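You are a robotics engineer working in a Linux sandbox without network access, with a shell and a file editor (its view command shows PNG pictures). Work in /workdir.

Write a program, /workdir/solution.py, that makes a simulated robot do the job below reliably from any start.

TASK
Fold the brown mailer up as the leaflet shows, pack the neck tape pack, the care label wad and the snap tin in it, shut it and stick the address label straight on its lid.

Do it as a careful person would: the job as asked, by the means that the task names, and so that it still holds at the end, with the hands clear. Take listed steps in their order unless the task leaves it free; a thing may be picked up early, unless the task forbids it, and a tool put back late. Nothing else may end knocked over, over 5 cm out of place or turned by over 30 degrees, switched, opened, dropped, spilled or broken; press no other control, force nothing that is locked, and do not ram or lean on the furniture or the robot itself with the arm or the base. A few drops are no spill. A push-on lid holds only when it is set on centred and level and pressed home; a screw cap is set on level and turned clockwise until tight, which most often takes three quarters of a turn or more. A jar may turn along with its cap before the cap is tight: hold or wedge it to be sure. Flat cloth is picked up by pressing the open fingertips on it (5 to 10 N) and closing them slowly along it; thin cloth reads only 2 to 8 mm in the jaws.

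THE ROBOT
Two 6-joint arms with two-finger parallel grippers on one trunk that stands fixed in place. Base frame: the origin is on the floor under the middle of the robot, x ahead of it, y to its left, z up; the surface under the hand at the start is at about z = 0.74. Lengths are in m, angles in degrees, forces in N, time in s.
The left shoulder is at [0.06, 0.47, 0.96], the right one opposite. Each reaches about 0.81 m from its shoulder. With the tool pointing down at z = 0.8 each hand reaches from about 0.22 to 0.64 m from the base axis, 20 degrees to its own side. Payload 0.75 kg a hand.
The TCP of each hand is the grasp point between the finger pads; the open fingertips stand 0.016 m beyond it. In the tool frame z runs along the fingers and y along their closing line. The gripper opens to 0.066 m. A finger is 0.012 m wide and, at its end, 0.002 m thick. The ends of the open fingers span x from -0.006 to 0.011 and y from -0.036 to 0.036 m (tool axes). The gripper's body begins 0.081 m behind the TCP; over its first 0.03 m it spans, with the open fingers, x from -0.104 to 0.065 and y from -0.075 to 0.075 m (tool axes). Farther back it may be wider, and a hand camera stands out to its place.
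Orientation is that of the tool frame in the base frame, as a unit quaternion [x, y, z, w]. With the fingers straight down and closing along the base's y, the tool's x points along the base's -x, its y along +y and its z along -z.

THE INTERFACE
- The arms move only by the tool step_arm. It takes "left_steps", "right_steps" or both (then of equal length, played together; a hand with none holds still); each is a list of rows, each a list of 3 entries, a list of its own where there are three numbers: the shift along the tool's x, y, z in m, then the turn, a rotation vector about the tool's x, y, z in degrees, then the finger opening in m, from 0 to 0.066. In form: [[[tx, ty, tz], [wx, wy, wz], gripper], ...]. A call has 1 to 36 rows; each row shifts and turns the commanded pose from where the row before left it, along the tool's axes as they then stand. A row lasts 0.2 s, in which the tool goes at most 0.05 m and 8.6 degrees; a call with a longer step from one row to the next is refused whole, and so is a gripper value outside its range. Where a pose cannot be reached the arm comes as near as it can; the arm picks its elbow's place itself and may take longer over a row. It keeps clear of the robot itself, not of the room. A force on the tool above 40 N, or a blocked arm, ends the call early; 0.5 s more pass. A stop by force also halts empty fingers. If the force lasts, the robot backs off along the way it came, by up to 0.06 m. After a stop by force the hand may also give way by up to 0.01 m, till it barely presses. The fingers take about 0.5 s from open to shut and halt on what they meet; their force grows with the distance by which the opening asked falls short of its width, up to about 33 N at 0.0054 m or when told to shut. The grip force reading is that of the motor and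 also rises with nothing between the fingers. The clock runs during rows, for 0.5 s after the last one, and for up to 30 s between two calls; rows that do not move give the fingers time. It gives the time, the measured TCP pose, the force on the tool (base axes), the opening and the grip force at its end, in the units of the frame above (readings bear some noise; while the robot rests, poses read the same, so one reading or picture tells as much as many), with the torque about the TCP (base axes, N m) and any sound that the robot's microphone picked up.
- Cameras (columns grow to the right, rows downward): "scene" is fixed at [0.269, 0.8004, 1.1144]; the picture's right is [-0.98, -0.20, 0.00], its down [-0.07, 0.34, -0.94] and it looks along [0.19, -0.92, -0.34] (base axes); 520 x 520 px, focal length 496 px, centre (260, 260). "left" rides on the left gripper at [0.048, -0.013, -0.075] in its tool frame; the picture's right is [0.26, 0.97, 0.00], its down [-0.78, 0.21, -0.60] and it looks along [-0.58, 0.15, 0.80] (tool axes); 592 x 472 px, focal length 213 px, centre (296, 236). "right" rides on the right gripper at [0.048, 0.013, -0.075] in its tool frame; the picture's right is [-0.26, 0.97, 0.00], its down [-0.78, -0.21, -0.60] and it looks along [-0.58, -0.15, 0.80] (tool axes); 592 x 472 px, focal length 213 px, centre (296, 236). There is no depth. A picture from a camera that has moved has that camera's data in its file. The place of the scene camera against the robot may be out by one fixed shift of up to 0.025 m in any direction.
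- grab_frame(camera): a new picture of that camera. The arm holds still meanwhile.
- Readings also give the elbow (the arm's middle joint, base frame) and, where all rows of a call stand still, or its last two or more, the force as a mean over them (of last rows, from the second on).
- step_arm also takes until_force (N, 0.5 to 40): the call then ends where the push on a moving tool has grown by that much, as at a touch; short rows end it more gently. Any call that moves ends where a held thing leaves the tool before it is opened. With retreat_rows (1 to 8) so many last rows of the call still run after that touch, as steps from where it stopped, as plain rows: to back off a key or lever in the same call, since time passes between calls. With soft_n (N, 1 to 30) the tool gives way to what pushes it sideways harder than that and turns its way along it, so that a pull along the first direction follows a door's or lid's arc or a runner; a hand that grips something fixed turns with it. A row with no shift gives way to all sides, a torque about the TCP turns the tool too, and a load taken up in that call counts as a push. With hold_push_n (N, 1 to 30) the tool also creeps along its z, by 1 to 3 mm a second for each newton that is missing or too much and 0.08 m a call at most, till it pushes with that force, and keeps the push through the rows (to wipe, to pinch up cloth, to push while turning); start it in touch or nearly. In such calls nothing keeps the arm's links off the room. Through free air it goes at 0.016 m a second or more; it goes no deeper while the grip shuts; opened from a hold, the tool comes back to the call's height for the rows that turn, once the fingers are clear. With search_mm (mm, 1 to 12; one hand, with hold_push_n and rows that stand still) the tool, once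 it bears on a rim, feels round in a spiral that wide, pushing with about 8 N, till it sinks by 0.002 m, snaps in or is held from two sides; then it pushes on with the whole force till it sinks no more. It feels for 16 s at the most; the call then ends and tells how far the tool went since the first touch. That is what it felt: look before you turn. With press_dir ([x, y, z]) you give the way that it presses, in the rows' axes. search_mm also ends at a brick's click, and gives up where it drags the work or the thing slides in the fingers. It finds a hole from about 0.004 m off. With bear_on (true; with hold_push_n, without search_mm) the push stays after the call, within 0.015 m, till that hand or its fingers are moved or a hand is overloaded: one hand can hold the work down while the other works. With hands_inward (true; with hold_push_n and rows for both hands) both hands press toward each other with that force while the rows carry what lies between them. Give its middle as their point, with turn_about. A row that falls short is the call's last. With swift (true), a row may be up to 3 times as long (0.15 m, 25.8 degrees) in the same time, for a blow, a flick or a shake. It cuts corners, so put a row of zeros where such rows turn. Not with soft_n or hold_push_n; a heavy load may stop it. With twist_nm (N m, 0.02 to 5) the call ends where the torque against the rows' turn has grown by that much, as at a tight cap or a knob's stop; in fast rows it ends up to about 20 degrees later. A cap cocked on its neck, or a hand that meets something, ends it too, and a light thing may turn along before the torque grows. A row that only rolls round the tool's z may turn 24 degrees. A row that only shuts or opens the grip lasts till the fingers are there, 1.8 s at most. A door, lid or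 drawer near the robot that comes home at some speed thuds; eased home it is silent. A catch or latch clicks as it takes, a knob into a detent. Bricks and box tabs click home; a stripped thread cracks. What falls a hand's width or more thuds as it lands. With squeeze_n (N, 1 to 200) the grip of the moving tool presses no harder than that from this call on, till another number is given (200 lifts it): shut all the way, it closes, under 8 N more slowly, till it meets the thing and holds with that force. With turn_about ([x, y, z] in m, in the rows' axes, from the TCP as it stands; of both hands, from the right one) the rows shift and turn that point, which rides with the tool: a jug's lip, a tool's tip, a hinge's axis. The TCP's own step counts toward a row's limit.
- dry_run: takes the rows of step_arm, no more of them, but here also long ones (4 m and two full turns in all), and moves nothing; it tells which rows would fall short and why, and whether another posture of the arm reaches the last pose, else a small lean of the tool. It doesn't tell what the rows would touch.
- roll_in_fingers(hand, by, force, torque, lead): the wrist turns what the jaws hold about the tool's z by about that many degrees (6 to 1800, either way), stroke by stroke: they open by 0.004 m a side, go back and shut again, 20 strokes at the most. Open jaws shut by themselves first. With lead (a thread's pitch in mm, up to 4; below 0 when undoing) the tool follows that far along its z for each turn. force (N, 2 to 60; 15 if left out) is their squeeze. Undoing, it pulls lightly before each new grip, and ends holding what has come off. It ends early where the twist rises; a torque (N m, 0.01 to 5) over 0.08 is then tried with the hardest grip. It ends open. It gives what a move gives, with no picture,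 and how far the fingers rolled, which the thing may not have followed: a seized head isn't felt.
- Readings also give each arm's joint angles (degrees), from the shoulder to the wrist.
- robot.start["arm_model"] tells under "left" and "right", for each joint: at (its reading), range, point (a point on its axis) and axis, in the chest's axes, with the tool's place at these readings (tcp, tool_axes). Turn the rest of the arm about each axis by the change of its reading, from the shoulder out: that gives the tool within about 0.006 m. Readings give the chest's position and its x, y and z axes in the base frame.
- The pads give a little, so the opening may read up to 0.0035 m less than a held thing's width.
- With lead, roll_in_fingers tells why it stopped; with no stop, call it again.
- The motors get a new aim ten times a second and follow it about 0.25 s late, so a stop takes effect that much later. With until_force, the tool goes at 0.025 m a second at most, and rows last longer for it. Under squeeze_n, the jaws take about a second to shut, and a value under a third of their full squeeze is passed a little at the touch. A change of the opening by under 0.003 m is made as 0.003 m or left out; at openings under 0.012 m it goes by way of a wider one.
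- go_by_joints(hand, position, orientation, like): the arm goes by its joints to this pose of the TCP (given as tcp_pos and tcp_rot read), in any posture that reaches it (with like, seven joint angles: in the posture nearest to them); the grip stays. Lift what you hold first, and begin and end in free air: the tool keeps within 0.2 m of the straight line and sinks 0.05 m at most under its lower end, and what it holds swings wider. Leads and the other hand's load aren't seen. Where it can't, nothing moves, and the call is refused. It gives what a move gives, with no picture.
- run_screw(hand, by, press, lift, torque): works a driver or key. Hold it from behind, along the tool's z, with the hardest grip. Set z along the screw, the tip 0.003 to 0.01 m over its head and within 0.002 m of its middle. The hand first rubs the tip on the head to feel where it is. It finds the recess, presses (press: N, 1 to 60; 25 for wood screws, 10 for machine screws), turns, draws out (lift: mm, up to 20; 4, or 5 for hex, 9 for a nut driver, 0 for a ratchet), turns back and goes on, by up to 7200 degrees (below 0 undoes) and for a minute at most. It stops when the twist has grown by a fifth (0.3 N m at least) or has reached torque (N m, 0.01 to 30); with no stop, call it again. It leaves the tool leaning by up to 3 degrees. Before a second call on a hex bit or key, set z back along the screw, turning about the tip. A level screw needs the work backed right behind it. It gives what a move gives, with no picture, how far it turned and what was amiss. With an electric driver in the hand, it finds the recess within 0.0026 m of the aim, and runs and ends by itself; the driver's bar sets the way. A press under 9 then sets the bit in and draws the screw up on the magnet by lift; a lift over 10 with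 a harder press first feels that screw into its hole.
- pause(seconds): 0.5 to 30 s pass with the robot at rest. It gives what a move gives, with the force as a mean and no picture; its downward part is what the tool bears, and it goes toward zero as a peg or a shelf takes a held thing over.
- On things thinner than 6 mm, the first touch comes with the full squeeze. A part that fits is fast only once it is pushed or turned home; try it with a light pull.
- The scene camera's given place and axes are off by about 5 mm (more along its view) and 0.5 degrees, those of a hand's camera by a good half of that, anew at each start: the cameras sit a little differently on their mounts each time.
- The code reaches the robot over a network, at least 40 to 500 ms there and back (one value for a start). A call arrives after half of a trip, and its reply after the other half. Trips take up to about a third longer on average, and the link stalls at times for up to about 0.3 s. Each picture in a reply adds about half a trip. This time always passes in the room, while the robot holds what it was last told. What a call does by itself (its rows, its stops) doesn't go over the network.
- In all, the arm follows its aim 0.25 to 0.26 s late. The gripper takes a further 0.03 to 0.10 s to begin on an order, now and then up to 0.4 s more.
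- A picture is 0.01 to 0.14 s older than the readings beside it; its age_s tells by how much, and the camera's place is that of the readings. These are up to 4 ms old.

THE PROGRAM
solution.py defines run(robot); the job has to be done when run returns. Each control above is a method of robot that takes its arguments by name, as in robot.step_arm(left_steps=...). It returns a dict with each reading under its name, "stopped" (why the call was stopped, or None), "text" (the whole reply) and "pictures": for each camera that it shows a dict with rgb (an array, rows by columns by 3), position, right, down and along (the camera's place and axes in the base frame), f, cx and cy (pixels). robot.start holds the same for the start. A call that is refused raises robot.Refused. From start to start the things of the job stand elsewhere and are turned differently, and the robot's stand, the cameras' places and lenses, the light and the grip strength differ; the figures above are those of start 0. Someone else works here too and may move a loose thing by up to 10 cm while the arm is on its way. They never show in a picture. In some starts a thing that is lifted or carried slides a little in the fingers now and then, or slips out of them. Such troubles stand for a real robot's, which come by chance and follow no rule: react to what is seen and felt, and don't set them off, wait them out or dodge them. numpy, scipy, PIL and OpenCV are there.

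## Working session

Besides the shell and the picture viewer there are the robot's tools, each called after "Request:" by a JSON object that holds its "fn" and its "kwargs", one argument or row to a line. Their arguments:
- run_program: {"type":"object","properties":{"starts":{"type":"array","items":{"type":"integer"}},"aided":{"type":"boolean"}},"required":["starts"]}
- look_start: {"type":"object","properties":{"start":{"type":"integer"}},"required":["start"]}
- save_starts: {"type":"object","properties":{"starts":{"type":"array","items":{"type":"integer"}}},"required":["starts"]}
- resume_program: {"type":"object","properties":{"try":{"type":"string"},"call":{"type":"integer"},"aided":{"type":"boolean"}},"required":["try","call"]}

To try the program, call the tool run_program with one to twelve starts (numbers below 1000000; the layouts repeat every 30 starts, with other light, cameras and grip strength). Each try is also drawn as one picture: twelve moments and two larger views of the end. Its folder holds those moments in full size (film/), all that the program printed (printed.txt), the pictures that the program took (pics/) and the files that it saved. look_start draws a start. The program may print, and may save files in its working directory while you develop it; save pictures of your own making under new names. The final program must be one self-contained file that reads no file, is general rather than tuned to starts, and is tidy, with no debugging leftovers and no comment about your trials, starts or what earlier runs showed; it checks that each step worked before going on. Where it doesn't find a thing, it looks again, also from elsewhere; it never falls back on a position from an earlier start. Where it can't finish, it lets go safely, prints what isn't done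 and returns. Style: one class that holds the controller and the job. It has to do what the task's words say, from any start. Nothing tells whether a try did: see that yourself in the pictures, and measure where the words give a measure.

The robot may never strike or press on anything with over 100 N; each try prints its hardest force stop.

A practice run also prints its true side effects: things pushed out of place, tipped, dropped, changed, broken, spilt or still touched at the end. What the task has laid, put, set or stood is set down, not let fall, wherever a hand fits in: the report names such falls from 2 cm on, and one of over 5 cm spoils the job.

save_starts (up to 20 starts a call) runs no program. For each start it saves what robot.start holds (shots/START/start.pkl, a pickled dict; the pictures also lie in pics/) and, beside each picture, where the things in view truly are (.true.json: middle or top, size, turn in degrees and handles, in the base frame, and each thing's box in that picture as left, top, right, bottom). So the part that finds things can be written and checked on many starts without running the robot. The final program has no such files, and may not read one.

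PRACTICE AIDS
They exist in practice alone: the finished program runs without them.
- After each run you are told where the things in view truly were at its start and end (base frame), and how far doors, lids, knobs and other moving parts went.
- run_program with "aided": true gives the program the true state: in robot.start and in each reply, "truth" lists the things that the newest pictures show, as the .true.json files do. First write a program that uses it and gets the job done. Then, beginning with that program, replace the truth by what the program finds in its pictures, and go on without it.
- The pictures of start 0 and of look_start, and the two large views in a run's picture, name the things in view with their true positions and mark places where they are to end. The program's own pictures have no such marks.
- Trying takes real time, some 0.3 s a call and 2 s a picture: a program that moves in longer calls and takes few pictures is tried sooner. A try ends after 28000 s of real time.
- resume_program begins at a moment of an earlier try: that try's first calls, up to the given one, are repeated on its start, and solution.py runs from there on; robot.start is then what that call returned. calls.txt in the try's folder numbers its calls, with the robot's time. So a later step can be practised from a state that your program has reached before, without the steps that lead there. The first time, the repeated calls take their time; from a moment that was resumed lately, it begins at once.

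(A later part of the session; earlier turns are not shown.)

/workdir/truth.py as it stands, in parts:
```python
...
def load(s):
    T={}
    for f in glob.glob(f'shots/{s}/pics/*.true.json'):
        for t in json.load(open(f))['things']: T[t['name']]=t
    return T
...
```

```bash
cd /workdir; cat > solution.py <<'E'
import numpy as np, pickle
from scipy.spatial.transform import Rotation as R
from PIL import Image
def run(robot):
    st=robot.start
    print(st.get('truth'))
    print([m for m in dir(robot) if not m.startswith('_')])
    def q(M): return R.from_matrix(M).as_quat().tolist()
    down=np.array([[-1,0,0],[0,1,0],[0,0,-1.]])
    def ori(yaw,pitch): return R.from_euler('z',yaw,degrees=True).as_matrix()@R.from_euler('y',pitch,degrees=True).as_matrix()@down
    n=0
    def shot(c):
        r=robot.grab_frame(camera=c)
        return r
    for h,p,o in [('right',[0.35,-0.35,1.05],ori(0,0)),('left',[0.55,0.12,0.98],ori(-10,10)),('left',[0.55,0.0,0.98],ori(-10,10)),('left',[0.55,-0.05,0.95],ori(-10,-20)),('left',[0.55,0.08,0.95],ori(-10,-20)),('left',[0.40,0.0,0.98],ori(-10,35)),('left',[0.5,0.0,0.98],ori(-10,35))]:
        try:
            r=robot.go_by_joints(hand=h,position=p,orientation=q(o))
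            print(r['text'])
        except robot.Refused as e: print('ref',e)
        r=shot(h)
    print(r['text'])
    shot('scene')
E
```

```text
(no output)
```

Request:
{"fn": "run_program", "kwargs": {
  "starts": [0],
  "aided": true
}}

```text
start 0: the program ran to its end; ended at 7 s after 15 calls; force stops 0; side effects: none; picture: runs/003_start0/film.png
truly, at the start (base frame, m): brown mailer middle [0.345, -0.038, 0.741], turned -85.0 degrees; neck tape pack middle [0.523, 0.207, 0.756], turned -171.0 degrees; brown mailer inside top [0.348, -0.038, 0.743], turned -85.0 degrees; care label wad middle [0.495, 0.343, 0.757], turned -164.0 degrees; snap tin middle [0.504, 0.276, 0.757], turned -168.0 degrees; address label middle [0.372, -0.342, 0.816], turned -75.0 degrees; brown mailer right outer wall middle [0.356, -0.163, 0.741], turned to -0.0 degrees (shut 90.0, open 0.0); brown mailer right front ear middle [0.269, -0.161, 0.741], turned to -0.0 degrees (shut 90.0, open 0.0); brown mailer right wall top middle [0.359, -0.198, 0.741], turned to 0.0 degrees (shut 90.0, open 0.0); brown mailer left inner wall middle [0.327, 0.155, 0.741], turned to 0.0 degrees (shut 90.0, open 0.0); brown mailer right inner wall middle [0.362, -0.232, 0.741], turned to 0.0 degrees (shut 90.0, open 0.0); brown mailer right back ear middle [0.441, -0.145, 0.741], turned to 0.0 degrees (shut 90.0, open 0.0); brown mailer left wall top middle [0.33, 0.121, 0.741], turned to 0.0 degrees (shut 90.0, open 0.0); brown mailer front wall middle [0.257, -0.046, 0.741], turned to 0.0 degrees (shut 90.0, open 0.0); brown mailer left outer wall middle [0.333, 0.086, 0.741], turned to -0.0 degrees (shut 90.0, open 0.0); brown mailer back wall middle [0.432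, -0.03, 0.741], turned to -0.0 degrees (shut 90.0, open 0.0)
truly, at the end (base frame, m): brown mailer middle [0.345, -0.038, 0.741], turned -85.0 degrees; neck tape pack middle [0.523, 0.207, 0.756], turned -171.0 degrees; brown mailer inside top [0.348, -0.038, 0.743], turned -85.0 degrees; care label wad middle [0.495, 0.343, 0.757], turned -164.0 degrees; snap tin middle [0.504, 0.276, 0.757], turned -168.0 degrees; address label middle [0.372, -0.342, 0.816], turned -75.0 degrees; brown mailer left lid wing middle [0.509, 0.082, 0.741], turned to 0.0 degrees (shut 90.0, open 0.0); brown mailer lid middle [0.518, -0.023, 0.741], turned to -0.0 degrees (shut 90.0, open 0.0); brown mailer tuck flap middle [0.601, -0.015, 0.741], turned to -0.0 degrees (shut 90.0, open 0.0); mailer leaflet middle [0.752, 0.096, 0.873], turned -94.0 degrees; brown mailer left back ear middle [0.42, 0.084, 0.741], turned to 0.0 degrees (shut 90.0, open 0.0); brown mailer back wall middle [0.432, -0.03, 0.741], turned to -0.0 degrees (shut 90.0, open 0.0); label feeder middle [0.431, -0.327, 0.777], turned -75.0 degrees; trim board middle [0.509, 0.274, 0.744], turned -168.0 degrees; brown mailer right lid wing middle [0.528, -0.127, 0.741], turned to 0.0 degrees (shut 90.0, open 0.0); brown mailer left outer wall middle [0.333, 0.086, 0.741], turned to -0.0 degrees (shut 90.0, open 0.0)
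truly, parts that move: brown mailer right outer wall turns from 90 (shut) to 0 (open) degrees: -0 at the start, -0 to -0 on the way, -0 at the end; brown mailer right front ear turns from 90 (shut) to 0 (open) degrees: -0 at the start, -0 to -0 on the way, -0 at the end; brown mailer right wall top turns from 90 (shut) to 0 (open) degrees: 0 at the start, 0 to 0 on the way, 0 at the end; brown mailer left inner wall turns from 90 (shut) to 0 (open) degrees: 0 at the start, 0 to 0 on the way, 0 at the end; brown mailer right inner wall turns from 90 (shut) to 0 (open) degrees: 0 at the start, 0 to 0 on the way, 0 at the end; brown mailer right back ear turns from 90 (shut) to 0 (open) degrees: 0 at the start, 0 to 0 on the way, 0 at the end; brown mailer left wall top turns from 90 (shut) to 0 (open) degrees: 0 at the start, 0 to 0 on the way, 0 at the end; brown mailer front wall turns from 90 (shut) to 0 (open) degrees: 0 at the start, 0 to 0 on the way, 0 at the end
urns', 'axis': [-1.0, -0.09, 0.0], 'pivot': [0.441, -0.12, 0.741], 'now': 0.0, 'shut_open': [90.0, 0.0]}, {'name': 'brown mailer left wall top', 'centre': [0.33, 0.121, 0.741], 'moves': 'turns', 'axis': [1.0, 0.09, 0.0], 'pivot': [0.33, 0.117, 0.741], 'now': 0.0, 'shut_open': [90.0, 0.0]}, {'name': 'brown mailer front wall', 'centre': [0.257, -0.046, 0.741], 'moves': 'turns', 'axis': [-0.09, 1.0, 0.0], 'pivot': [0.288, -0.044, 0.741], 'now': 0.0, 'shut_open': [90.0, 0.0]}, {'name': 'brown mailer left outer wall', 'centre': [0.333, 0.086, 0.741], 'moves': 'turns', 'axis': [1.0, 0.09, 0.0], 'pivot': [0.336, 0.054, 0.741], 'now': -0.0, 'shut_open': [90.0, 0.0]}, {'name': 'brown mailer back wall', 'centre': [0.432, -0.03, 0.741], 'moves': 'turns', 'axis': [0.09, -1.0, 0.0], 'pivot': [0.401, -0.033, 0.741], 'now':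 -0.0, 'shut_open': [90.0, 0.0]}]
['Refused', 'start']
time_s: 1.5
left_tcp_pos: [0.3114, 0.1695, 1.0722]
left_tcp_rot: [0.0, 1.0, 0.003, -0.003]
left_wrist_force: [-0.4, 0.6, -0.2]
left_torque: [0.07, -0.03, -0.01]
left_finger_gap: 0.0661
left_grasp_force: 0.0
left_joint angles: [50.1, 6.8, 0.0, 79.2, 0.0, 94.6, 50.1]
left_elbow: [0.1208, 0.397, 1.2511]
right_tcp_pos: [0.3517, -0.3478, 1.0416]
right_tcp_rot: [0.0, 1.0, -0.005, -0.013]
right_wrist_force: [6.9, 2.0, 4.1]
right_torque: [-0.07, 0.24, -0.03]
right_finger_gap: 0.0661
right_grasp_force: 0.2
right_joint angles: [22.7, -6.9, 0.0, 101.4, 0.0, 87.2, 22.6]
right_elbow: [0.0809, -0.461, 1.2649]
chest position: [0.0, -0.0, 0.96]
chest axes: [[1.0, -0.0001, 0.0], [0.0001, 1.0, 0.0], [0.0, 0.0, 1.0]]
ref it found no way there; nothing moved
ref it found no way there; nothing moved
ref it found no way there; nothing moved
time_s: 5.1
left_tcp_pos: [0.5453, 0.0813, 0.9404]
left_tcp_rot: [0.087, 0.983, -0.007, 0.16]
left_wrist_force: [-13.5, 12.3, -2.3]
left_torque: [0.12, 0.24, 0.04]
left_finger_gap: 0.0661
left_grasp_force: 0.1
left_joint angles: [42.0, 50.8, 0.0, 34.1, -10.4, 79.9, 32.4]
left_elbow: [0.2611, 0.2891, 1.104]
right_tcp_pos: [0.3513, -0.349, 1.0412]
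right_tcp_rot: [0.0, 1.0, -0.005, -0.013]
right_wrist_force: [5.5, 3.3, 2.4]
right_torque: [-0.11, 0.15, -0.03]
right_finger_gap: 0.0661
right_grasp_force: 0.1
right_joint angles: [22.6, -7.1, 0.0, 101.7, 0.0, 87.0, 22.6]
right_elbow: [0.0809, -0.461, 1.2649]
chest position: [0.0, -0.0, 0.96]
chest axes: [[1.0, 0.0, 0.0], [0.0, 1.0, 0.0], [0.0, 0.0, 1.0]]
ref it found no way there; nothing moved
ref it found no way there; nothing moved
taken
```

```bash
cd /workdir; ls -R runs/003_start0 | head -60; cat runs/003_start0/calls.txt | cut -c1-300
```

```text
runs/003_start0:
calls.txt
film
film.png
pics
printed.txt
solution.py

runs/003_start0/film:
00_0s.png
01_0s.png
02_5s.png
03_5s.png
04_5s.png
05_5s.png
06_7s.png
07_7s.png
08_7s.png
09_7s.png
10_7s.png
11_7s.png

runs/003_start0/pics:
000_left.json
000_left.png
000_right.json
000_right.png
000_scene.json
000_scene.png
002_right.json
002_right.png
004_left.json
004_left.png
006_left.json
006_left.png
008_left.json
008_left.png
011_left.json
011_left.png
013_left.json
013_left.png
015_left.json
015_left.png
016_scene.json
016_scene.png
1 1.5 s go_by_joints
2 1.7 s grab_frame
3 2.2 s grab_frame
4 2.7 s grab_frame
5 3.2 s grab_frame
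6 5.1 s go_by_joints
7 5.3 s grab_frame
8 6.0 s grab_frame
9 6.5 s grab_frame
10 6.8 s grab_frame
```

View /workdir/runs/003_start0/film.png

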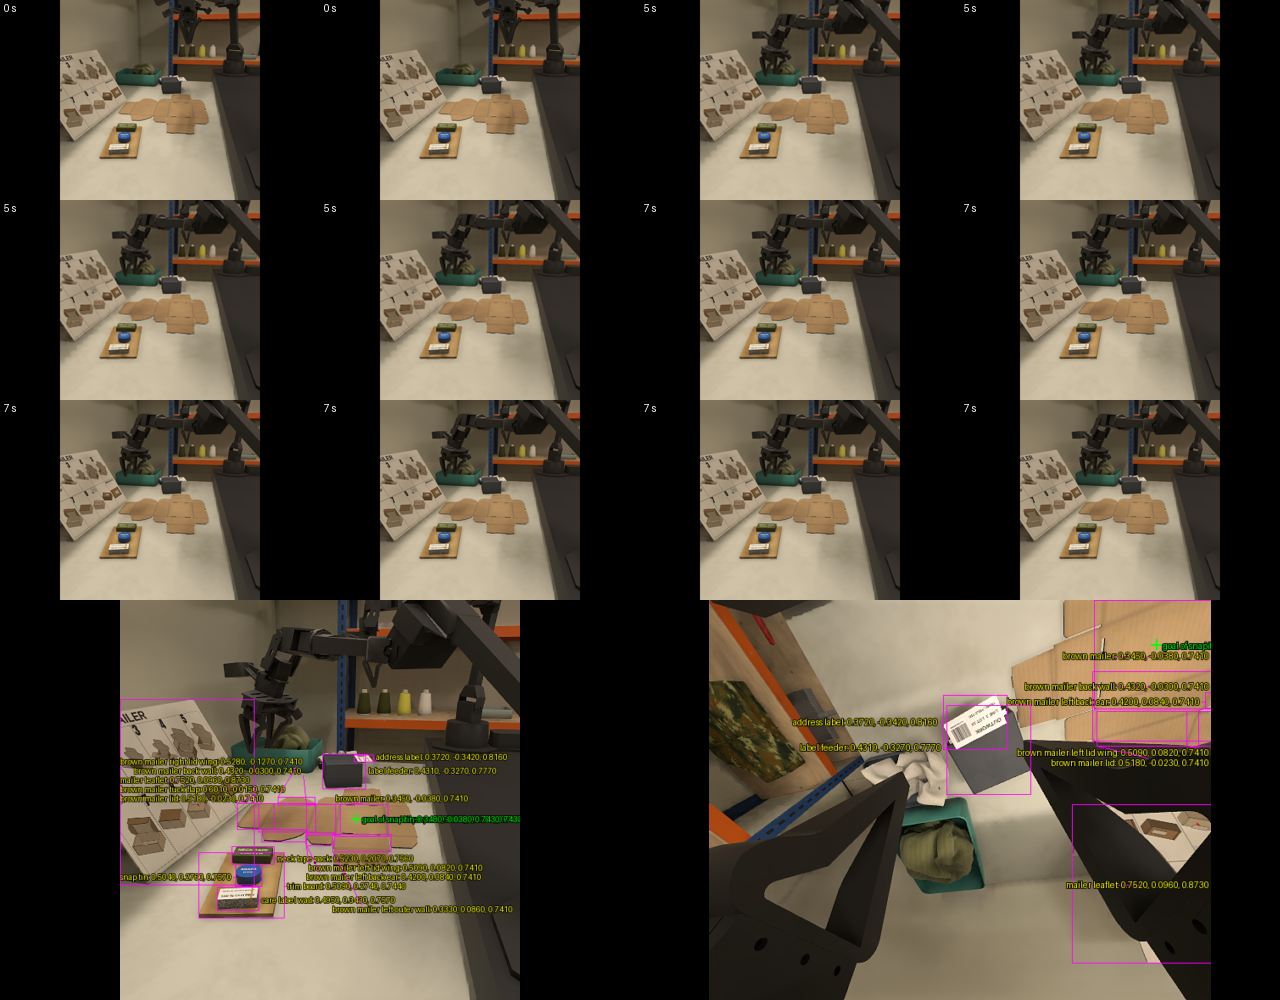

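```bash
cd /workdir; python3 -c "
from PIL import Image
a=Image.open('runs/003_start0/pics/011_left.png').rotate(180).resize((1184,944),Image.LANCZOS)
b=Image.open('shots/4/pics/000_scene.png').crop((320,100,520,380)).resize((674,944),Image.LANCZOS)
M=Image.new('RGB',(1858,944)); M.paste(a,(0,0)); M.paste(b,(1184,0)); M.save('dbg/a.png')
"
python3 - <<'E'
import pickle
for s in range(0,20):
    d=pickle.load(open(f'/workdir/shots/{s}/start.pkl','rb'))
    m=d['arm_model']
    print(s,d['chest position'],d['chest axes'][0],m['left']['point'][1],m['right']['point'][1],d['pictures']['scene']['position'],d['pictures']['scene']['f'],d['pictures']['left']['f'],d['pictures']['right']['f'], d['pictures']['left']['rgb'].shape)
E
```

```text
0 [0.0, -0.0, 0.96] [1.0, 0.0, 0.0] [0.06, 0.47, 0.0] [0.06, -0.47, 0.0] [0.269  0.8004 1.1144] 495.9 212.8 212.8 (472, 592, 3)
1 [0.0001, 0.0001, 0.96] [1.0, 0.0, 0.0] [0.06, 0.47, 0.0] [0.06, -0.47, 0.0] [ 0.249  -0.6785  1.2438] 585.7 212.8 212.8 (472, 592, 3)
2 [-0.0001, 0.0, 0.96] [1.0, 0.0004, 0.0] [0.06, 0.47, 0.0] [0.06, -0.47, 0.0] [ 0.0528 -0.7981  1.2477] 487.4 212.8 212.8 (472, 592, 3)
3 [-0.0001, -0.0, 0.9601] [1.0, 0.0, 0.0] [0.06, 0.47, 0.0] [0.06, -0.47, 0.0] [ 0.4766 -0.8084  1.0722] 458.3 212.8 212.8 (472, 592, 3)
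4 [0.0001, -0.0001, 0.9601] [1.0, 0.0, 0.0] [0.06, 0.47, 0.0] [0.06, -0.47, 0.0] [ 0.1361 -0.7247  1.1387] 639.1 212.8 212.8 (472, 592, 3)
5 [-0.0001, -0.0, 0.96] [1.0, 0.0004, 0.0] [0.06, 0.47, 0.0] [0.06, -0.47, 0.0] [ 0.169  -0.7687  1.1053] 531.0 212.8 212.8 (472, 592, 3)
6 [0.0001, -0.0, 0.96] [1.0, 0.0, 0.0] [0.06, 0.47, 0.0] [0.06, -0.47, 0.0] [0.1783 0.8164 1.0358] 467.6 212.8 212.8 (472, 592, 3)
7 [-0.0001, 0.0002, 0.96] [1.0, 0.0004, 0.0] [0.06, 0.47, 0.0] [0.06, -0.47, 0.0] [ 0.1815 -0.8137  1.2004] 572.4 212.8 212.8 (472, 592, 3)
8 [0.0001, -0.0001, 0.9599] [1.0, 0.0, 0.0] [0.06, 0.47, 0.0] [0.06, -0.47, 0.0] [ 0.2427 -1.0778  1.3835] 714.3 212.8 212.8 (472, 592, 3)
9 [0.0001, 0.0001, 0.96] [1.0, 0.0, 0.0] [0.06, 0.47, 0.0] [0.06, -0.47, 0.0] [0.0168 0.8273 1.1552] 510.7 212.8 212.8 (472, 592, 3)
10 [0.0001, 0.0001, 0.9599] [1.0, 0.0, 0.0] [0.06, 0.47, 0.0] [0.06, -0.47, 0.0] [0.2644 0.8597 1.1893] 509.6 212.8 212.8 (472, 592, 3)
11 [-0.0001, 0.0, 0.9601] [1.0, 0.0, 0.0] [0.06, 0.47, 0.0] [0.06, -0.47, 0.0] [0.0569 0.9473 1.1711] 600.5 212.8 212.8 (472, 592, 3)
12 [-0.0, -0.0001, 0.9599] [1.0, 0.0, 0.0] [0.06, 0.47, 0.0] [0.06, -0.47, 0.0] [0.399  0.9225 1.2503] 539.1 212.8 212.8 (472, 592, 3)
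13 [-0.0001, -0.0, 0.96] [1.0, 0.0004, 0.0] [0.06, 0.47, 0.0] [0.06, -0.47, 0.0] [ 0.0721 -0.8199  1.2169] 710.7 212.8 212.8 (472, 592, 3)
14 [-0.0002, 0.0001, 0.9599] [1.0, 0.0004, 0.0] [0.06, 0.47, 0.0] [0.06, -0.47, 0.0] [ 0.2795 -0.6867  1.244 ] 453.8 212.8 212.8 (472, 592, 3)
15 [-0.0001, 0.0001, 0.9599] [1.0, 0.0, 0.0] [0.06, 0.47, 0.0] [0.06, -0.47, 0.0] [ 0.1094 -0.7013  1.1323] 714.3 212.8 212.8 (472, 592, 3)
16 [0.0, 0.0, 0.9601] [1.0, 0.0, 0.0] [0.06, 0.47, 0.0] [0.06, -0.47, 0.0] [0.0415 0.679  1.2585] 510.9 212.8 212.8 (472, 592, 3)
17 [0.0001, 0.0, 0.96] [1.0, 0.0, 0.0] [0.06, 0.47, 0.0] [0.06, -0.47, 0.0] [0.2353 0.9945 1.2553] 587.7 212.8 212.8 (472, 592, 3)
18 [0.0001, 0.0, 0.9602] [1.0, 0.0, 0.0] [0.06, 0.47, 0.0] [0.06, -0.47, 0.0] [0.1022 0.8683 1.1849] 546.6 212.8 212.8 (472, 592, 3)
19 [0.0001, 0.0001, 0.9598] [1.0, 0.0, 0.0] [0.06, 0.47, 0.0] [0.06, -0.47, 0.0] [ 0.2421 -0.8104  1.1355] 461.4 212.8 212.8 (472, 592, 3)
```

View /workdir/dbg/a.png

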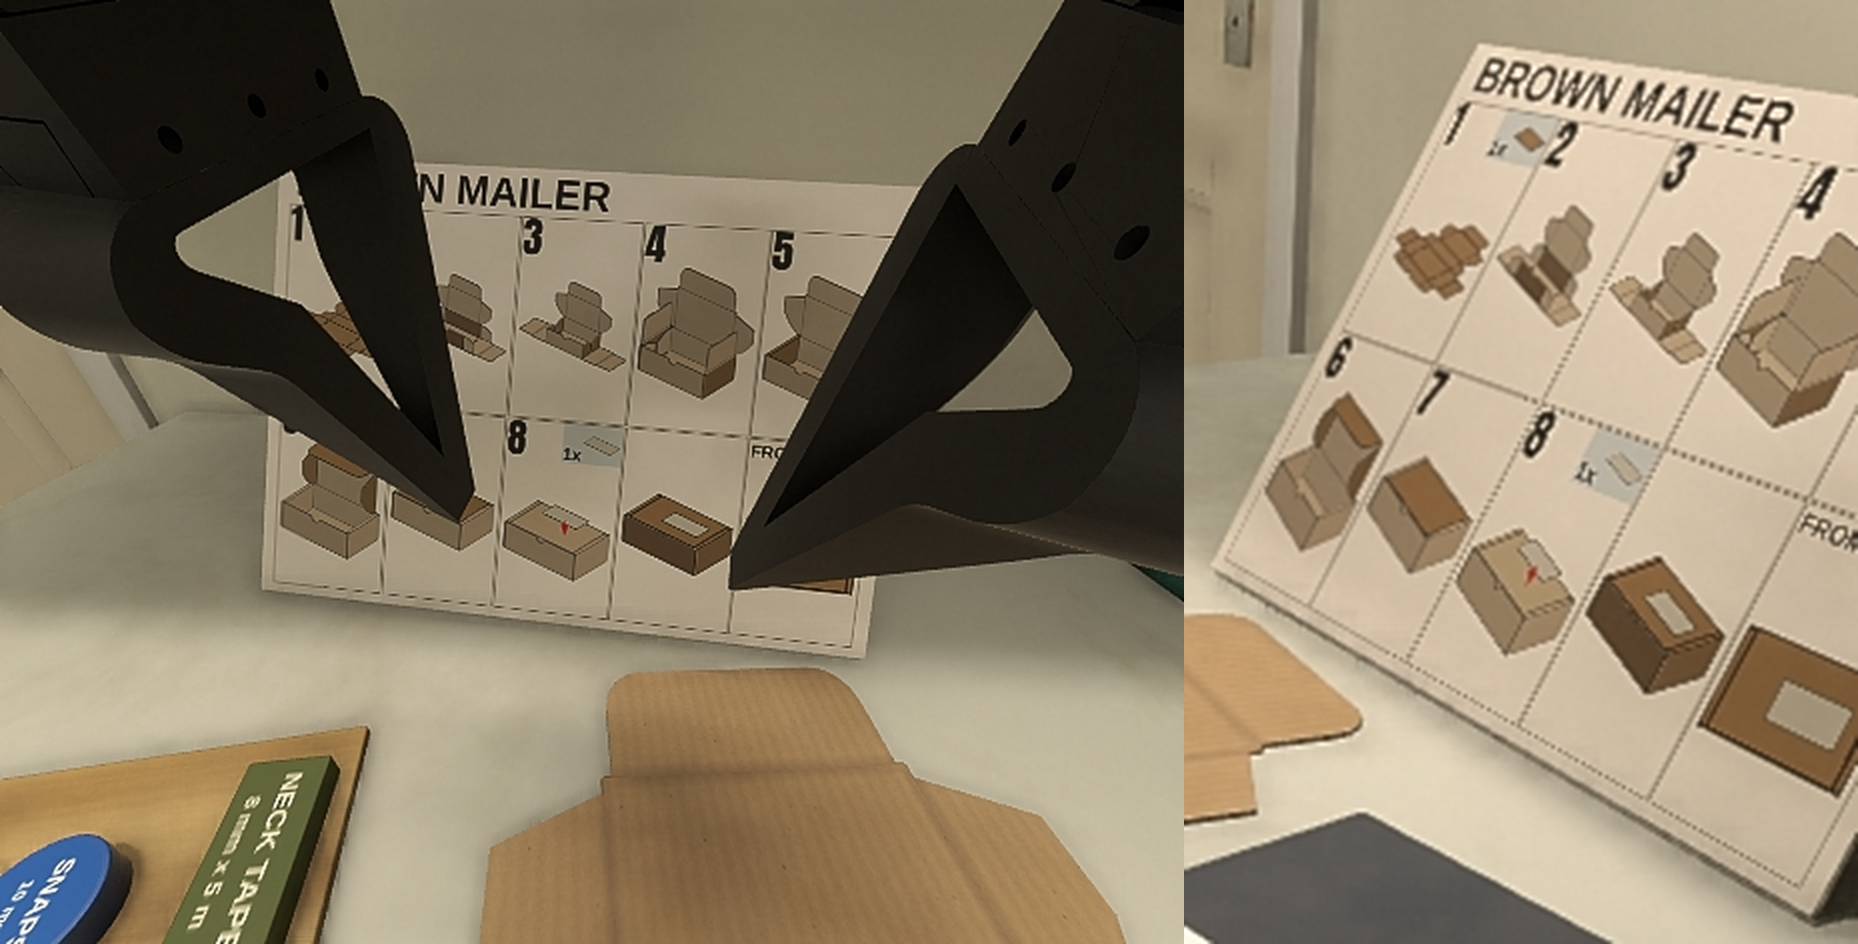

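```bash
cd /workdir; python3 -m pip list 2>/dev/null | head -40; which gcc g++ cc; python3 --version; free -g | head -2
cat > kin.py <<'E'
import numpy as np
from scipy.spatial.transform import Rotation as R
SH={'left':np.array([0.06,0.47,0.96]),'right':np.array([0.06,-0.47,0.96])}
SG={'left':-1,'right':1}
L1=np.hypot(0.3,0.06); A1=np.arctan2(0.06,0.3); L2=0.3; L3=0.1997
LIM=np.array([[-175,175],[-104,70],[2,178],[-175,175],[-105,126],[-175,175.]])
def Rx(d): return R.from_euler('x',d,degrees=True).as_matrix()
def Ry(d): return R.from_euler('y',d,degrees=True).as_matrix()
def Rz(d): return R.from_euler('z',d,degrees=True).as_matrix()
def fk(h,q,full=False):
    s=SG[h]
    M=Rz(s*q[0])@Ry(q[1])
    e=SH[h]+M@np.array([0.06,0,0.3])
    M=M@Ry(q[2])
    w=e+M[:,2]*L2
    M=M@Rz(s*q[3])@Ry(q[4])@Rz(s*q[5])
    p=w+M[:,2]*L3
    return (p,M,e,w) if full else (p,M)
def ik(h,p,M):
    s=SG[h]
    w=np.asarray(p)-M[:,2]*L3-SH[h]
    az=np.degrees(np.arctan2(w[1],w[0])); r=np.hypot(w[0],w[1]); d=np.hypot(r,w[2])
    c=(d*d-L1*L1-L2*L2)/(2*L1*L2)
    if abs(c)>1: return []
    b=np.arccos(c)
    a=np.arctan2(r,w[2])-np.arctan2(L2*np.sin(b),L1+L2*np.cos(b))
    q1=np.degrees(a-A1); q2=np.degrees(b+A1)
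    N=(Rz(az)@Ry(q1+q2)).T@M
    e=R.from_matrix(N).as_euler('ZYZ',degrees=True)
    out=[]
    for a,b,c in (e,(e[0]+180,-e[1],e[2]+180)):
        wr=lambda x:(x+180)%360-180
        q=np.array([s*az,q1,q2,s*wr(a),b,s*wr(c)])
        if np.all(q>=LIM[:,0]) and np.all(q<=LIM[:,1]): out.append(q)
    return out
if __name__=='__main__':
    import pickle
    for s in range(3):
        d=pickle.load(open(f'shots/{s}/start.pkl','rb'))
        for h in SH:
            q=np.delete(d['arm_model'][h]['at'],2)
            p,M=fk(h,q)
            print(p-np.array(d[h+'_tcp_pos']),(R.from_matrix(M)*R.from_quat(d[h+'_tcp_rot']).inv()).as_rotvec(degrees=True),q,ik(h,p,M))
E
python3 kin.py
```

```text
Python 3.13.15
               total        used        free      shared  buff/cache   available
Mem:               3           0           3           0           0           3
[ 2.30283598e-04 -3.41334111e-04 -3.94021875e-05] [ 0.09572673  0.05034599 -0.03164083] [5.008e+01 6.780e+00 7.920e+01 2.000e-02 9.461e+01 5.005e+01] [array([5.008e+01, 6.780e+00, 7.920e+01, 2.000e-02, 9.461e+01, 5.005e+01])]
[2.43758799e-04 4.95153240e-04 6.15887929e-05] [-0.06602608  0.0069735   0.02936702] [5.175e+01 1.632e+01 6.869e+01 4.000e-02 9.569e+01 5.161e+01] [array([5.175e+01, 1.632e+01, 6.869e+01, 4.000e-02, 9.569e+01, 5.161e+01])]
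[ 2.73667300e-04 -3.09358021e-06  2.28468914e-04] [-0.05812359  0.08884184 -0.07508663] [  6.01  -3.04 104.39   0.    79.2    5.82] [array([  6.01,  -3.04, 104.39,  -0.  ,  79.2 ,   5.82])]
[ 3.57385687e-05  1.63238693e-04 -2.48249685e-04] [-0.02337218  0.06305572 -0.0289788 ] [6.509e+01 4.214e+01 4.667e+01 2.000e-02 9.211e+01 6.489e+01] [array([6.509e+01, 4.214e+01, 4.667e+01, 2.000e-02, 9.211e+01, 6.489e+01])]
[ 6.49968356e-04 -3.52242626e-04  7.90682140e-05] [ 0.01206643  0.0141752  -0.02808067] [15.8   9.24 82.31  0.1  89.27 15.77] [array([15.8 ,  9.24, 82.31,  0.1 , 89.27, 15.77])]
[ 0.00011212  0.00040033 -0.00015407] [-0.06118173  0.04718392  0.01456156] [5.433e+01 2.837e+01 6.326e+01 4.000e-02 8.918e+01 5.420e+01] [array([5.433e+01, 2.837e+01, 6.326e+01, 4.000e-02, 8.918e+01, 5.420e+01])]which: no gcc in (/usr/local/sbin:/usr/local/bin:/usr/sbin:/usr/bin:/sbin:/bin)
which: no g++ in (/usr/local/sbin:/usr/local/bin:/usr/sbin:/usr/bin:/sbin:/bin)
which: no cc in (/usr/local/sbin:/usr/local/bin:/usr/sbin:/usr/bin:/sbin:/bin)
```

```bash
cd /workdir; python3 -c "
import importlib
for m in ['matplotlib','numba','torch','sklearn','skimage','mujoco']:
    try: importlib.import_module(m); print(m,'ok')
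    except Exception as e: print(m,'no')
"
sed -n '1,/^if __name__/p' kin.py | head -n -1 > kin_inc.py
cat > e1.py <<'E'
import time
DOWN=np.diag([-1.,1,-1])
def run(robot):
    cmd={h:(np.array(robot.start[h+'_tcp_pos']),R.from_quat(robot.start[h+'_tcp_rot']).as_matrix()) for h in SH}
    def rows(h,p,M,g=0.066,v=0.04,w=8):
        p0,M0=cmd[h]
        rv=R.from_matrix(M0.T@M).as_rotvec(degrees=True)
        n=int(max(1,np.ceil(np.linalg.norm(p-p0)/v),np.ceil(np.linalg.norm(rv)/w)))
        out=[]
        for i in range(n):
            Mi=M0@R.from_rotvec(rv*i/n,degrees=True).as_matrix()
            out.append([(Mi.T@(p-p0)/n).tolist(),(rv/n).tolist(),g])
        cmd[h]=(p,M)
        return out
    def mv(h,p,M,**k):
        p=np.array(p,float)
        print('ik',ik(h,p,M))
        t=time.time()
        r=robot.step_arm(**{h+'_steps':rows(h,p,M,**k)})
        print('real',time.time()-t,'pics',list(r['pictures']),'err',np.array(r[h+'_tcp_pos'])-p,(R.from_quat(r[h+'_tcp_rot'])*R.from_matrix(M).inv()).as_rotvec(degrees=True))
        return r
    def shot(c):
        t=time.time()
        r=robot.grab_frame(camera=c); print('shot',time.time()-t, list(r.keys())); return r
    r=mv('right',[0.35,-0.3,1.05],DOWN); print(r['text']); print(list(r.keys()))
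    mv('left',[0.55,0.15,0.98],Ry(-45)@DOWN); shot('left')
    mv('left',[0.63,0.18,1.0],Ry(-65)@DOWN); shot('left')
    mv('left',[0.65,0.08,1.0],Ry(-65)@DOWN); shot('left')
    mv('left',[0.65,0.0,1.0],Rz(-10)@Ry(-65)@DOWN); shot('left')
    mv('left',[0.62,0.0,0.92],Rz(-10)@Ry(-65)@DOWN); shot('left')
    mv('left',[0.62,0.18,0.92],Ry(-65)@DOWN); shot('left')
    mv('left',[0.40,0.2,1.0],DOWN); shot('left')
    mv('left',[0.36,0.05,1.0],DOWN); shot('left')
    mv('left',[0.36,0.05,0.9],DOWN); shot('left')
    mv('left',[0.36,0.3,1.0],DOWN); shot('left')
    mv('right',[0.42,-0.1,1.0],DOWN); shot('right')
    mv('right',[0.42,-0.05,0.9],DOWN); shot('right')
    mv('right',[0.5,-0.05,0.9],Ry(-10)@DOWN); r=shot('right')
    print(r.get('truth'))
E
cat kin_inc.py e1.py > solution.py
```

```text
matplotlib no
numba no
torch no
sklearn no
skimage no
mujoco ok
```

Request:
{"fn": "run_program", "kwargs": {
  "starts": [0],
  "aided": true
}}

```text
start 0: the program ran to its end; ended at 27 s after 27 calls; force stops 0; side effects: none; picture: runs/004_start0/film.png
truly, at the start (base frame, m): brown mailer middle [0.345, -0.038, 0.741], turned -85.0 degrees; neck tape pack middle [0.523, 0.207, 0.756], turned -171.0 degrees; brown mailer inside top [0.348, -0.038, 0.743], turned -85.0 degrees; care label wad middle [0.495, 0.343, 0.757], turned -164.0 degrees; snap tin middle [0.504, 0.276, 0.757], turned -168.0 degrees; address label middle [0.372, -0.342, 0.816], turned -75.0 degrees; brown mailer right outer wall middle [0.356, -0.163, 0.741], turned to -0.0 degrees (shut 90.0, open 0.0); brown mailer right front ear middle [0.269, -0.161, 0.741], turned to -0.0 degrees (shut 90.0, open 0.0); brown mailer right wall top middle [0.359, -0.198,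 0.741], turned to 0.0 degrees (shut 90.0, open 0.0); brown mailer left inner wall middle [0.327, 0.155, 0.741], turned to 0.0 degrees (shut 90.0, open 0.0); brown mailer right inner wall middle [0.362, -0.232, 0.741], turned to 0.0 degrees (shut 90.0, open 0.0); brown mailer right back ear middle [0.441, -0.145, 0.741], turned to 0.0 degrees (shut 90.0, open 0.0); brown mailer left wall top middle [0.33, 0.121, 0.741], turned to 0.0 degrees (shut 90.0, open 0.0); brown mailer front wall middle [0.257, -0.046, 0.741], turned to 0.0 degrees (shut 90.0, open 0.0); brown mailer left outer wall middle [0.333, 0.086, 0.741], turned to -0.0 degrees (shut 90.0, open 0.0); brown mailer back wall middle [0.432, -0.03, 0.741], turned to -0.0 degrees (shut 90.0, open 0.0)
truly, at the end (base frame, m): brown mailer middle [0.345, -0.038, 0.741], turned -85.0 degrees; neck tape pack middle [0.523, 0.207, 0.756], turned -171.0 degrees; brown mailer inside top [0.348, -0.038, 0.743], turned -85.0 degrees; care label wad middle [0.495, 0.343, 0.757], turned -164.0 degrees; snap tin middle [0.504, 0.276, 0.757], turned -168.0 degrees; address label middle [0.372, -0.342, 0.816], turned -75.0 degrees; brown mailer lid middle [0.518, -0.023, 0.741], turned to -0.0 degrees (shut 90.0, open 0.0); brown mailer back wall middle [0.432, -0.03, 0.741], turned to -0.0 degrees (shut 90.0, open 0.0); brown mailer right lid wing middle [0.528, -0.127, 0.741], turned to 0.0 degrees (shut 90.0, open 0.0); brown mailer tuck flap middle [0.601, -0.015, 0.741], turned to -0.0 degrees (shut 90.0, open 0.0); brown mailer right back ear middle [0.441, -0.145, 0.741], turned to 0.0 degrees (shut 90.0, open 0.0); brown mailer left lid wing middle [0.509, 0.082, 0.741], turned to 0.0 degrees (shut 90.0, open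 0.0); brown mailer left back ear middle [0.42, 0.084, 0.741], turned to 0.0 degrees (shut 90.0, open 0.0); brown mailer right outer wall middle [0.356, -0.163, 0.741], turned to -0.0 degrees (shut 90.0, open 0.0); brown mailer right wall top middle [0.359, -0.198, 0.741], turned to 0.0 degrees (shut 90.0, open 0.0); brown mailer left outer wall middle [0.333, 0.086, 0.741], turned to -0.0 degrees (shut 90.0, open 0.0)
truly, parts that move: brown mailer right outer wall turns from 90 (shut) to 0 (open) degrees: -0 at the start, -0 to -0 on the way, -0 at the end; brown mailer right front ear turns from 90 (shut) to 0 (open) degrees: -0 at the start, -0 to -0 on the way, -0 at the end; brown mailer right wall top turns from 90 (shut) to 0 (open) degrees: 0 at the start, 0 to 0 on the way, 0 at the end; brown mailer left inner wall turns from 90 (shut) to 0 (open) degrees: 0 at the start, 0 to 0 on the way, 0 at the end; brown mailer right inner wall turns from 90 (shut) to 0 (open) degrees: 0 at the start, 0 to 0 on the way, 0 at the end; brown mailer right back ear turns from 90 (shut) to 0 (open) degrees: 0 at the start, 0 to 0 on the way, 0 at the end; brown mailer left wall top turns from 90 (shut) to 0 (open) degrees: 0 at the start, 0 to 0 on the way, 0 at the end; brown mailer front wall turns from 90 (shut) to 0 (open) degrees: 0 at the start, 0 to 0 on the way, 0 at the end
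e': 'care label wad', 'centre': [0.495, 0.343, 0.757], 'size': [0.058, 0.028, 0.018], 'yaw': -164.0, 'tilt': 0, 'foot_top_z': [0.748, 0.766]}, {'name': 'snap tin', 'centre': [0.504, 0.276, 0.757], 'size': [0.043, 0.043, 0.018], 'yaw': -168.0, 'tilt': 0, 'foot_top_z': [0.748, 0.766]}, {'name': 'address label', 'centre': [0.372, -0.342, 0.816], 'size': [0.089, 0.044, 0.0], 'yaw': -75.0, 'tilt': 0, 'foot_top_z': [0.815, 0.816]}, {'name': 'brown mailer lid', 'centre': [0.518, -0.023, 0.741], 'moves': 'turns', 'axis': [0.09, -1.0, 0.0], 'pivot': [0.464, -0.028, 0.741], 'now': -0.0, 'shut_open': [90.0, 0.0]}, {'name': 'brown mailer back wall', 'centre': [0.432, -0.03, 0.741], 'moves': 'turns', 'axis': [0.09, -1.0, 0.0], 'pivot': [0.401, -0.033, 0.741], 'now': -0.0, 'shut_open': [90.0, 0.0]}, {'name': 'brown mailer right lid wing', 'centre': [0.528, -0.127, 0.741], 'handles': [[0.542, -0.149, 0.741]], 'moves': 'turns', 'axis': [-1.0, -0.09, 0.0], 'pivot': [0.524, -0.104, 0.741], 'now': 0.0, 'shut_open': [90.0, 0.0]}, {'name': 'brown mailer tuck flap', 'centre': [0.601, -0.015, 0.741], 'handles': [[0.621, -0.013, 0.741]], 'moves': 'turns', 'axis': [0.09, -1.0, 0.0], 'pivot': [0.573, -0.018, 0.741], 'now': -0.0, 'shut_open': [90.0, 0.0]}, {'name': 'brown mailer right back ear', 'centre': [0.441, -0.145, 0.741], 'handles': [[0.439, -0.165, 0.741]], 'moves': 'turns', 'axis': [-1.0, -0.09, 0.0], 'pivot': [0.441, -0.12, 0.741], 'now': 0.0, 'shut_open': [90.0, 0.0]}, {'name': 'brown mailer left lid wing', 'centre': [0.509, 0.082, 0.741], 'handles': [[0.518, 0.106, 0.741]], 'moves': 'turns', 'axis': [1.0, 0.09, 0.0], 'pivot': [0.509, 0.059, 0.741], 'now': 0.0, 'shut_open': [90.0, 0.0]}, {'name': 'brown mailer left back ear', 'centre': [0.42, 0.084, 0.741], 'handles': [[0.415, 0.103, 0.741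]], 'moves': 'turns', 'axis': [1.0, 0.09, 0.0], 'pivot': [0.425, 0.059, 0.741], 'now': 0.0, 'shut_open': [90.0, 0.0]}, {'name': 'brown mailer right outer wall', 'centre': [0.356, -0.163, 0.741], 'moves': 'turns', 'axis': [-1.0, -0.09, 0.0], 'pivot': [0.353, -0.131, 0.741], 'now': -0.0, 'shut_open': [90.0, 0.0]}, {'name': 'brown mailer right wall top', 'centre': [0.359, -0.198, 0.741], 'moves': 'turns', 'axis': [-1.0, -0.09, 0.0], 'pivot': [0.359, -0.194, 0.741], 'now': 0.0, 'shut_open': [90.0, 0.0]}, {'name': 'brown mailer left outer wall', 'centre': [0.333, 0.086, 0.741], 'moves': 'turns', 'axis': [1.0, 0.09, 0.0], 'pivot': [0.336, 0.054, 0.741], 'now': -0.0, 'shut_open': [90.0, 0.0]}]
```

```bash
cd /workdir; cat > mont.py <<'E'
import sys
from PIL import Image, ImageDraw
def mont(files,out,cols=3,scale=1.0,rot=True,crop=None):
    ims=[]
    for f in files:
        im=Image.open(f).convert('RGB')
        if rot and 'scene' not in f and 'film' not in f and 'dbg' not in f: im=im.rotate(180)
        if crop: im=im.crop(crop)
        if scale!=1: im=im.resize((int(im.width*scale),int(im.height*scale)),Image.LANCZOS)
        ImageDraw.Draw(im).text((4,4),f.split('/')[-1],fill=(255,255,0))
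        ims.append(im)
    w=max(i.width for i in ims); h=max(i.height for i in ims)
    rows=(len(ims)+cols-1)//cols
    M=Image.new('RGB',(w*cols,h*rows))
    for i,im in enumerate(ims): M.paste(im,((i%cols)*w,(i//cols)*h))
    M.save(out)
if __name__=='__main__':
    mont(sys.argv[4:],sys.argv[1],int(sys.argv[2]),float(sys.argv[3]))
E
P=runs/004_start0/pics; python3 mont.py dbg/a.png 2 1.6 $P/006_left.png $P/008_left.png $P/010_left.png $P/012_left.png;  python3 mont.py dbg/b.png 3 1.0 $P/017_left.png $P/020_left.png $P/022_left.png $P/027_right.png $P/029_right.png $P/032_right.png
```

```text
(no output)
```

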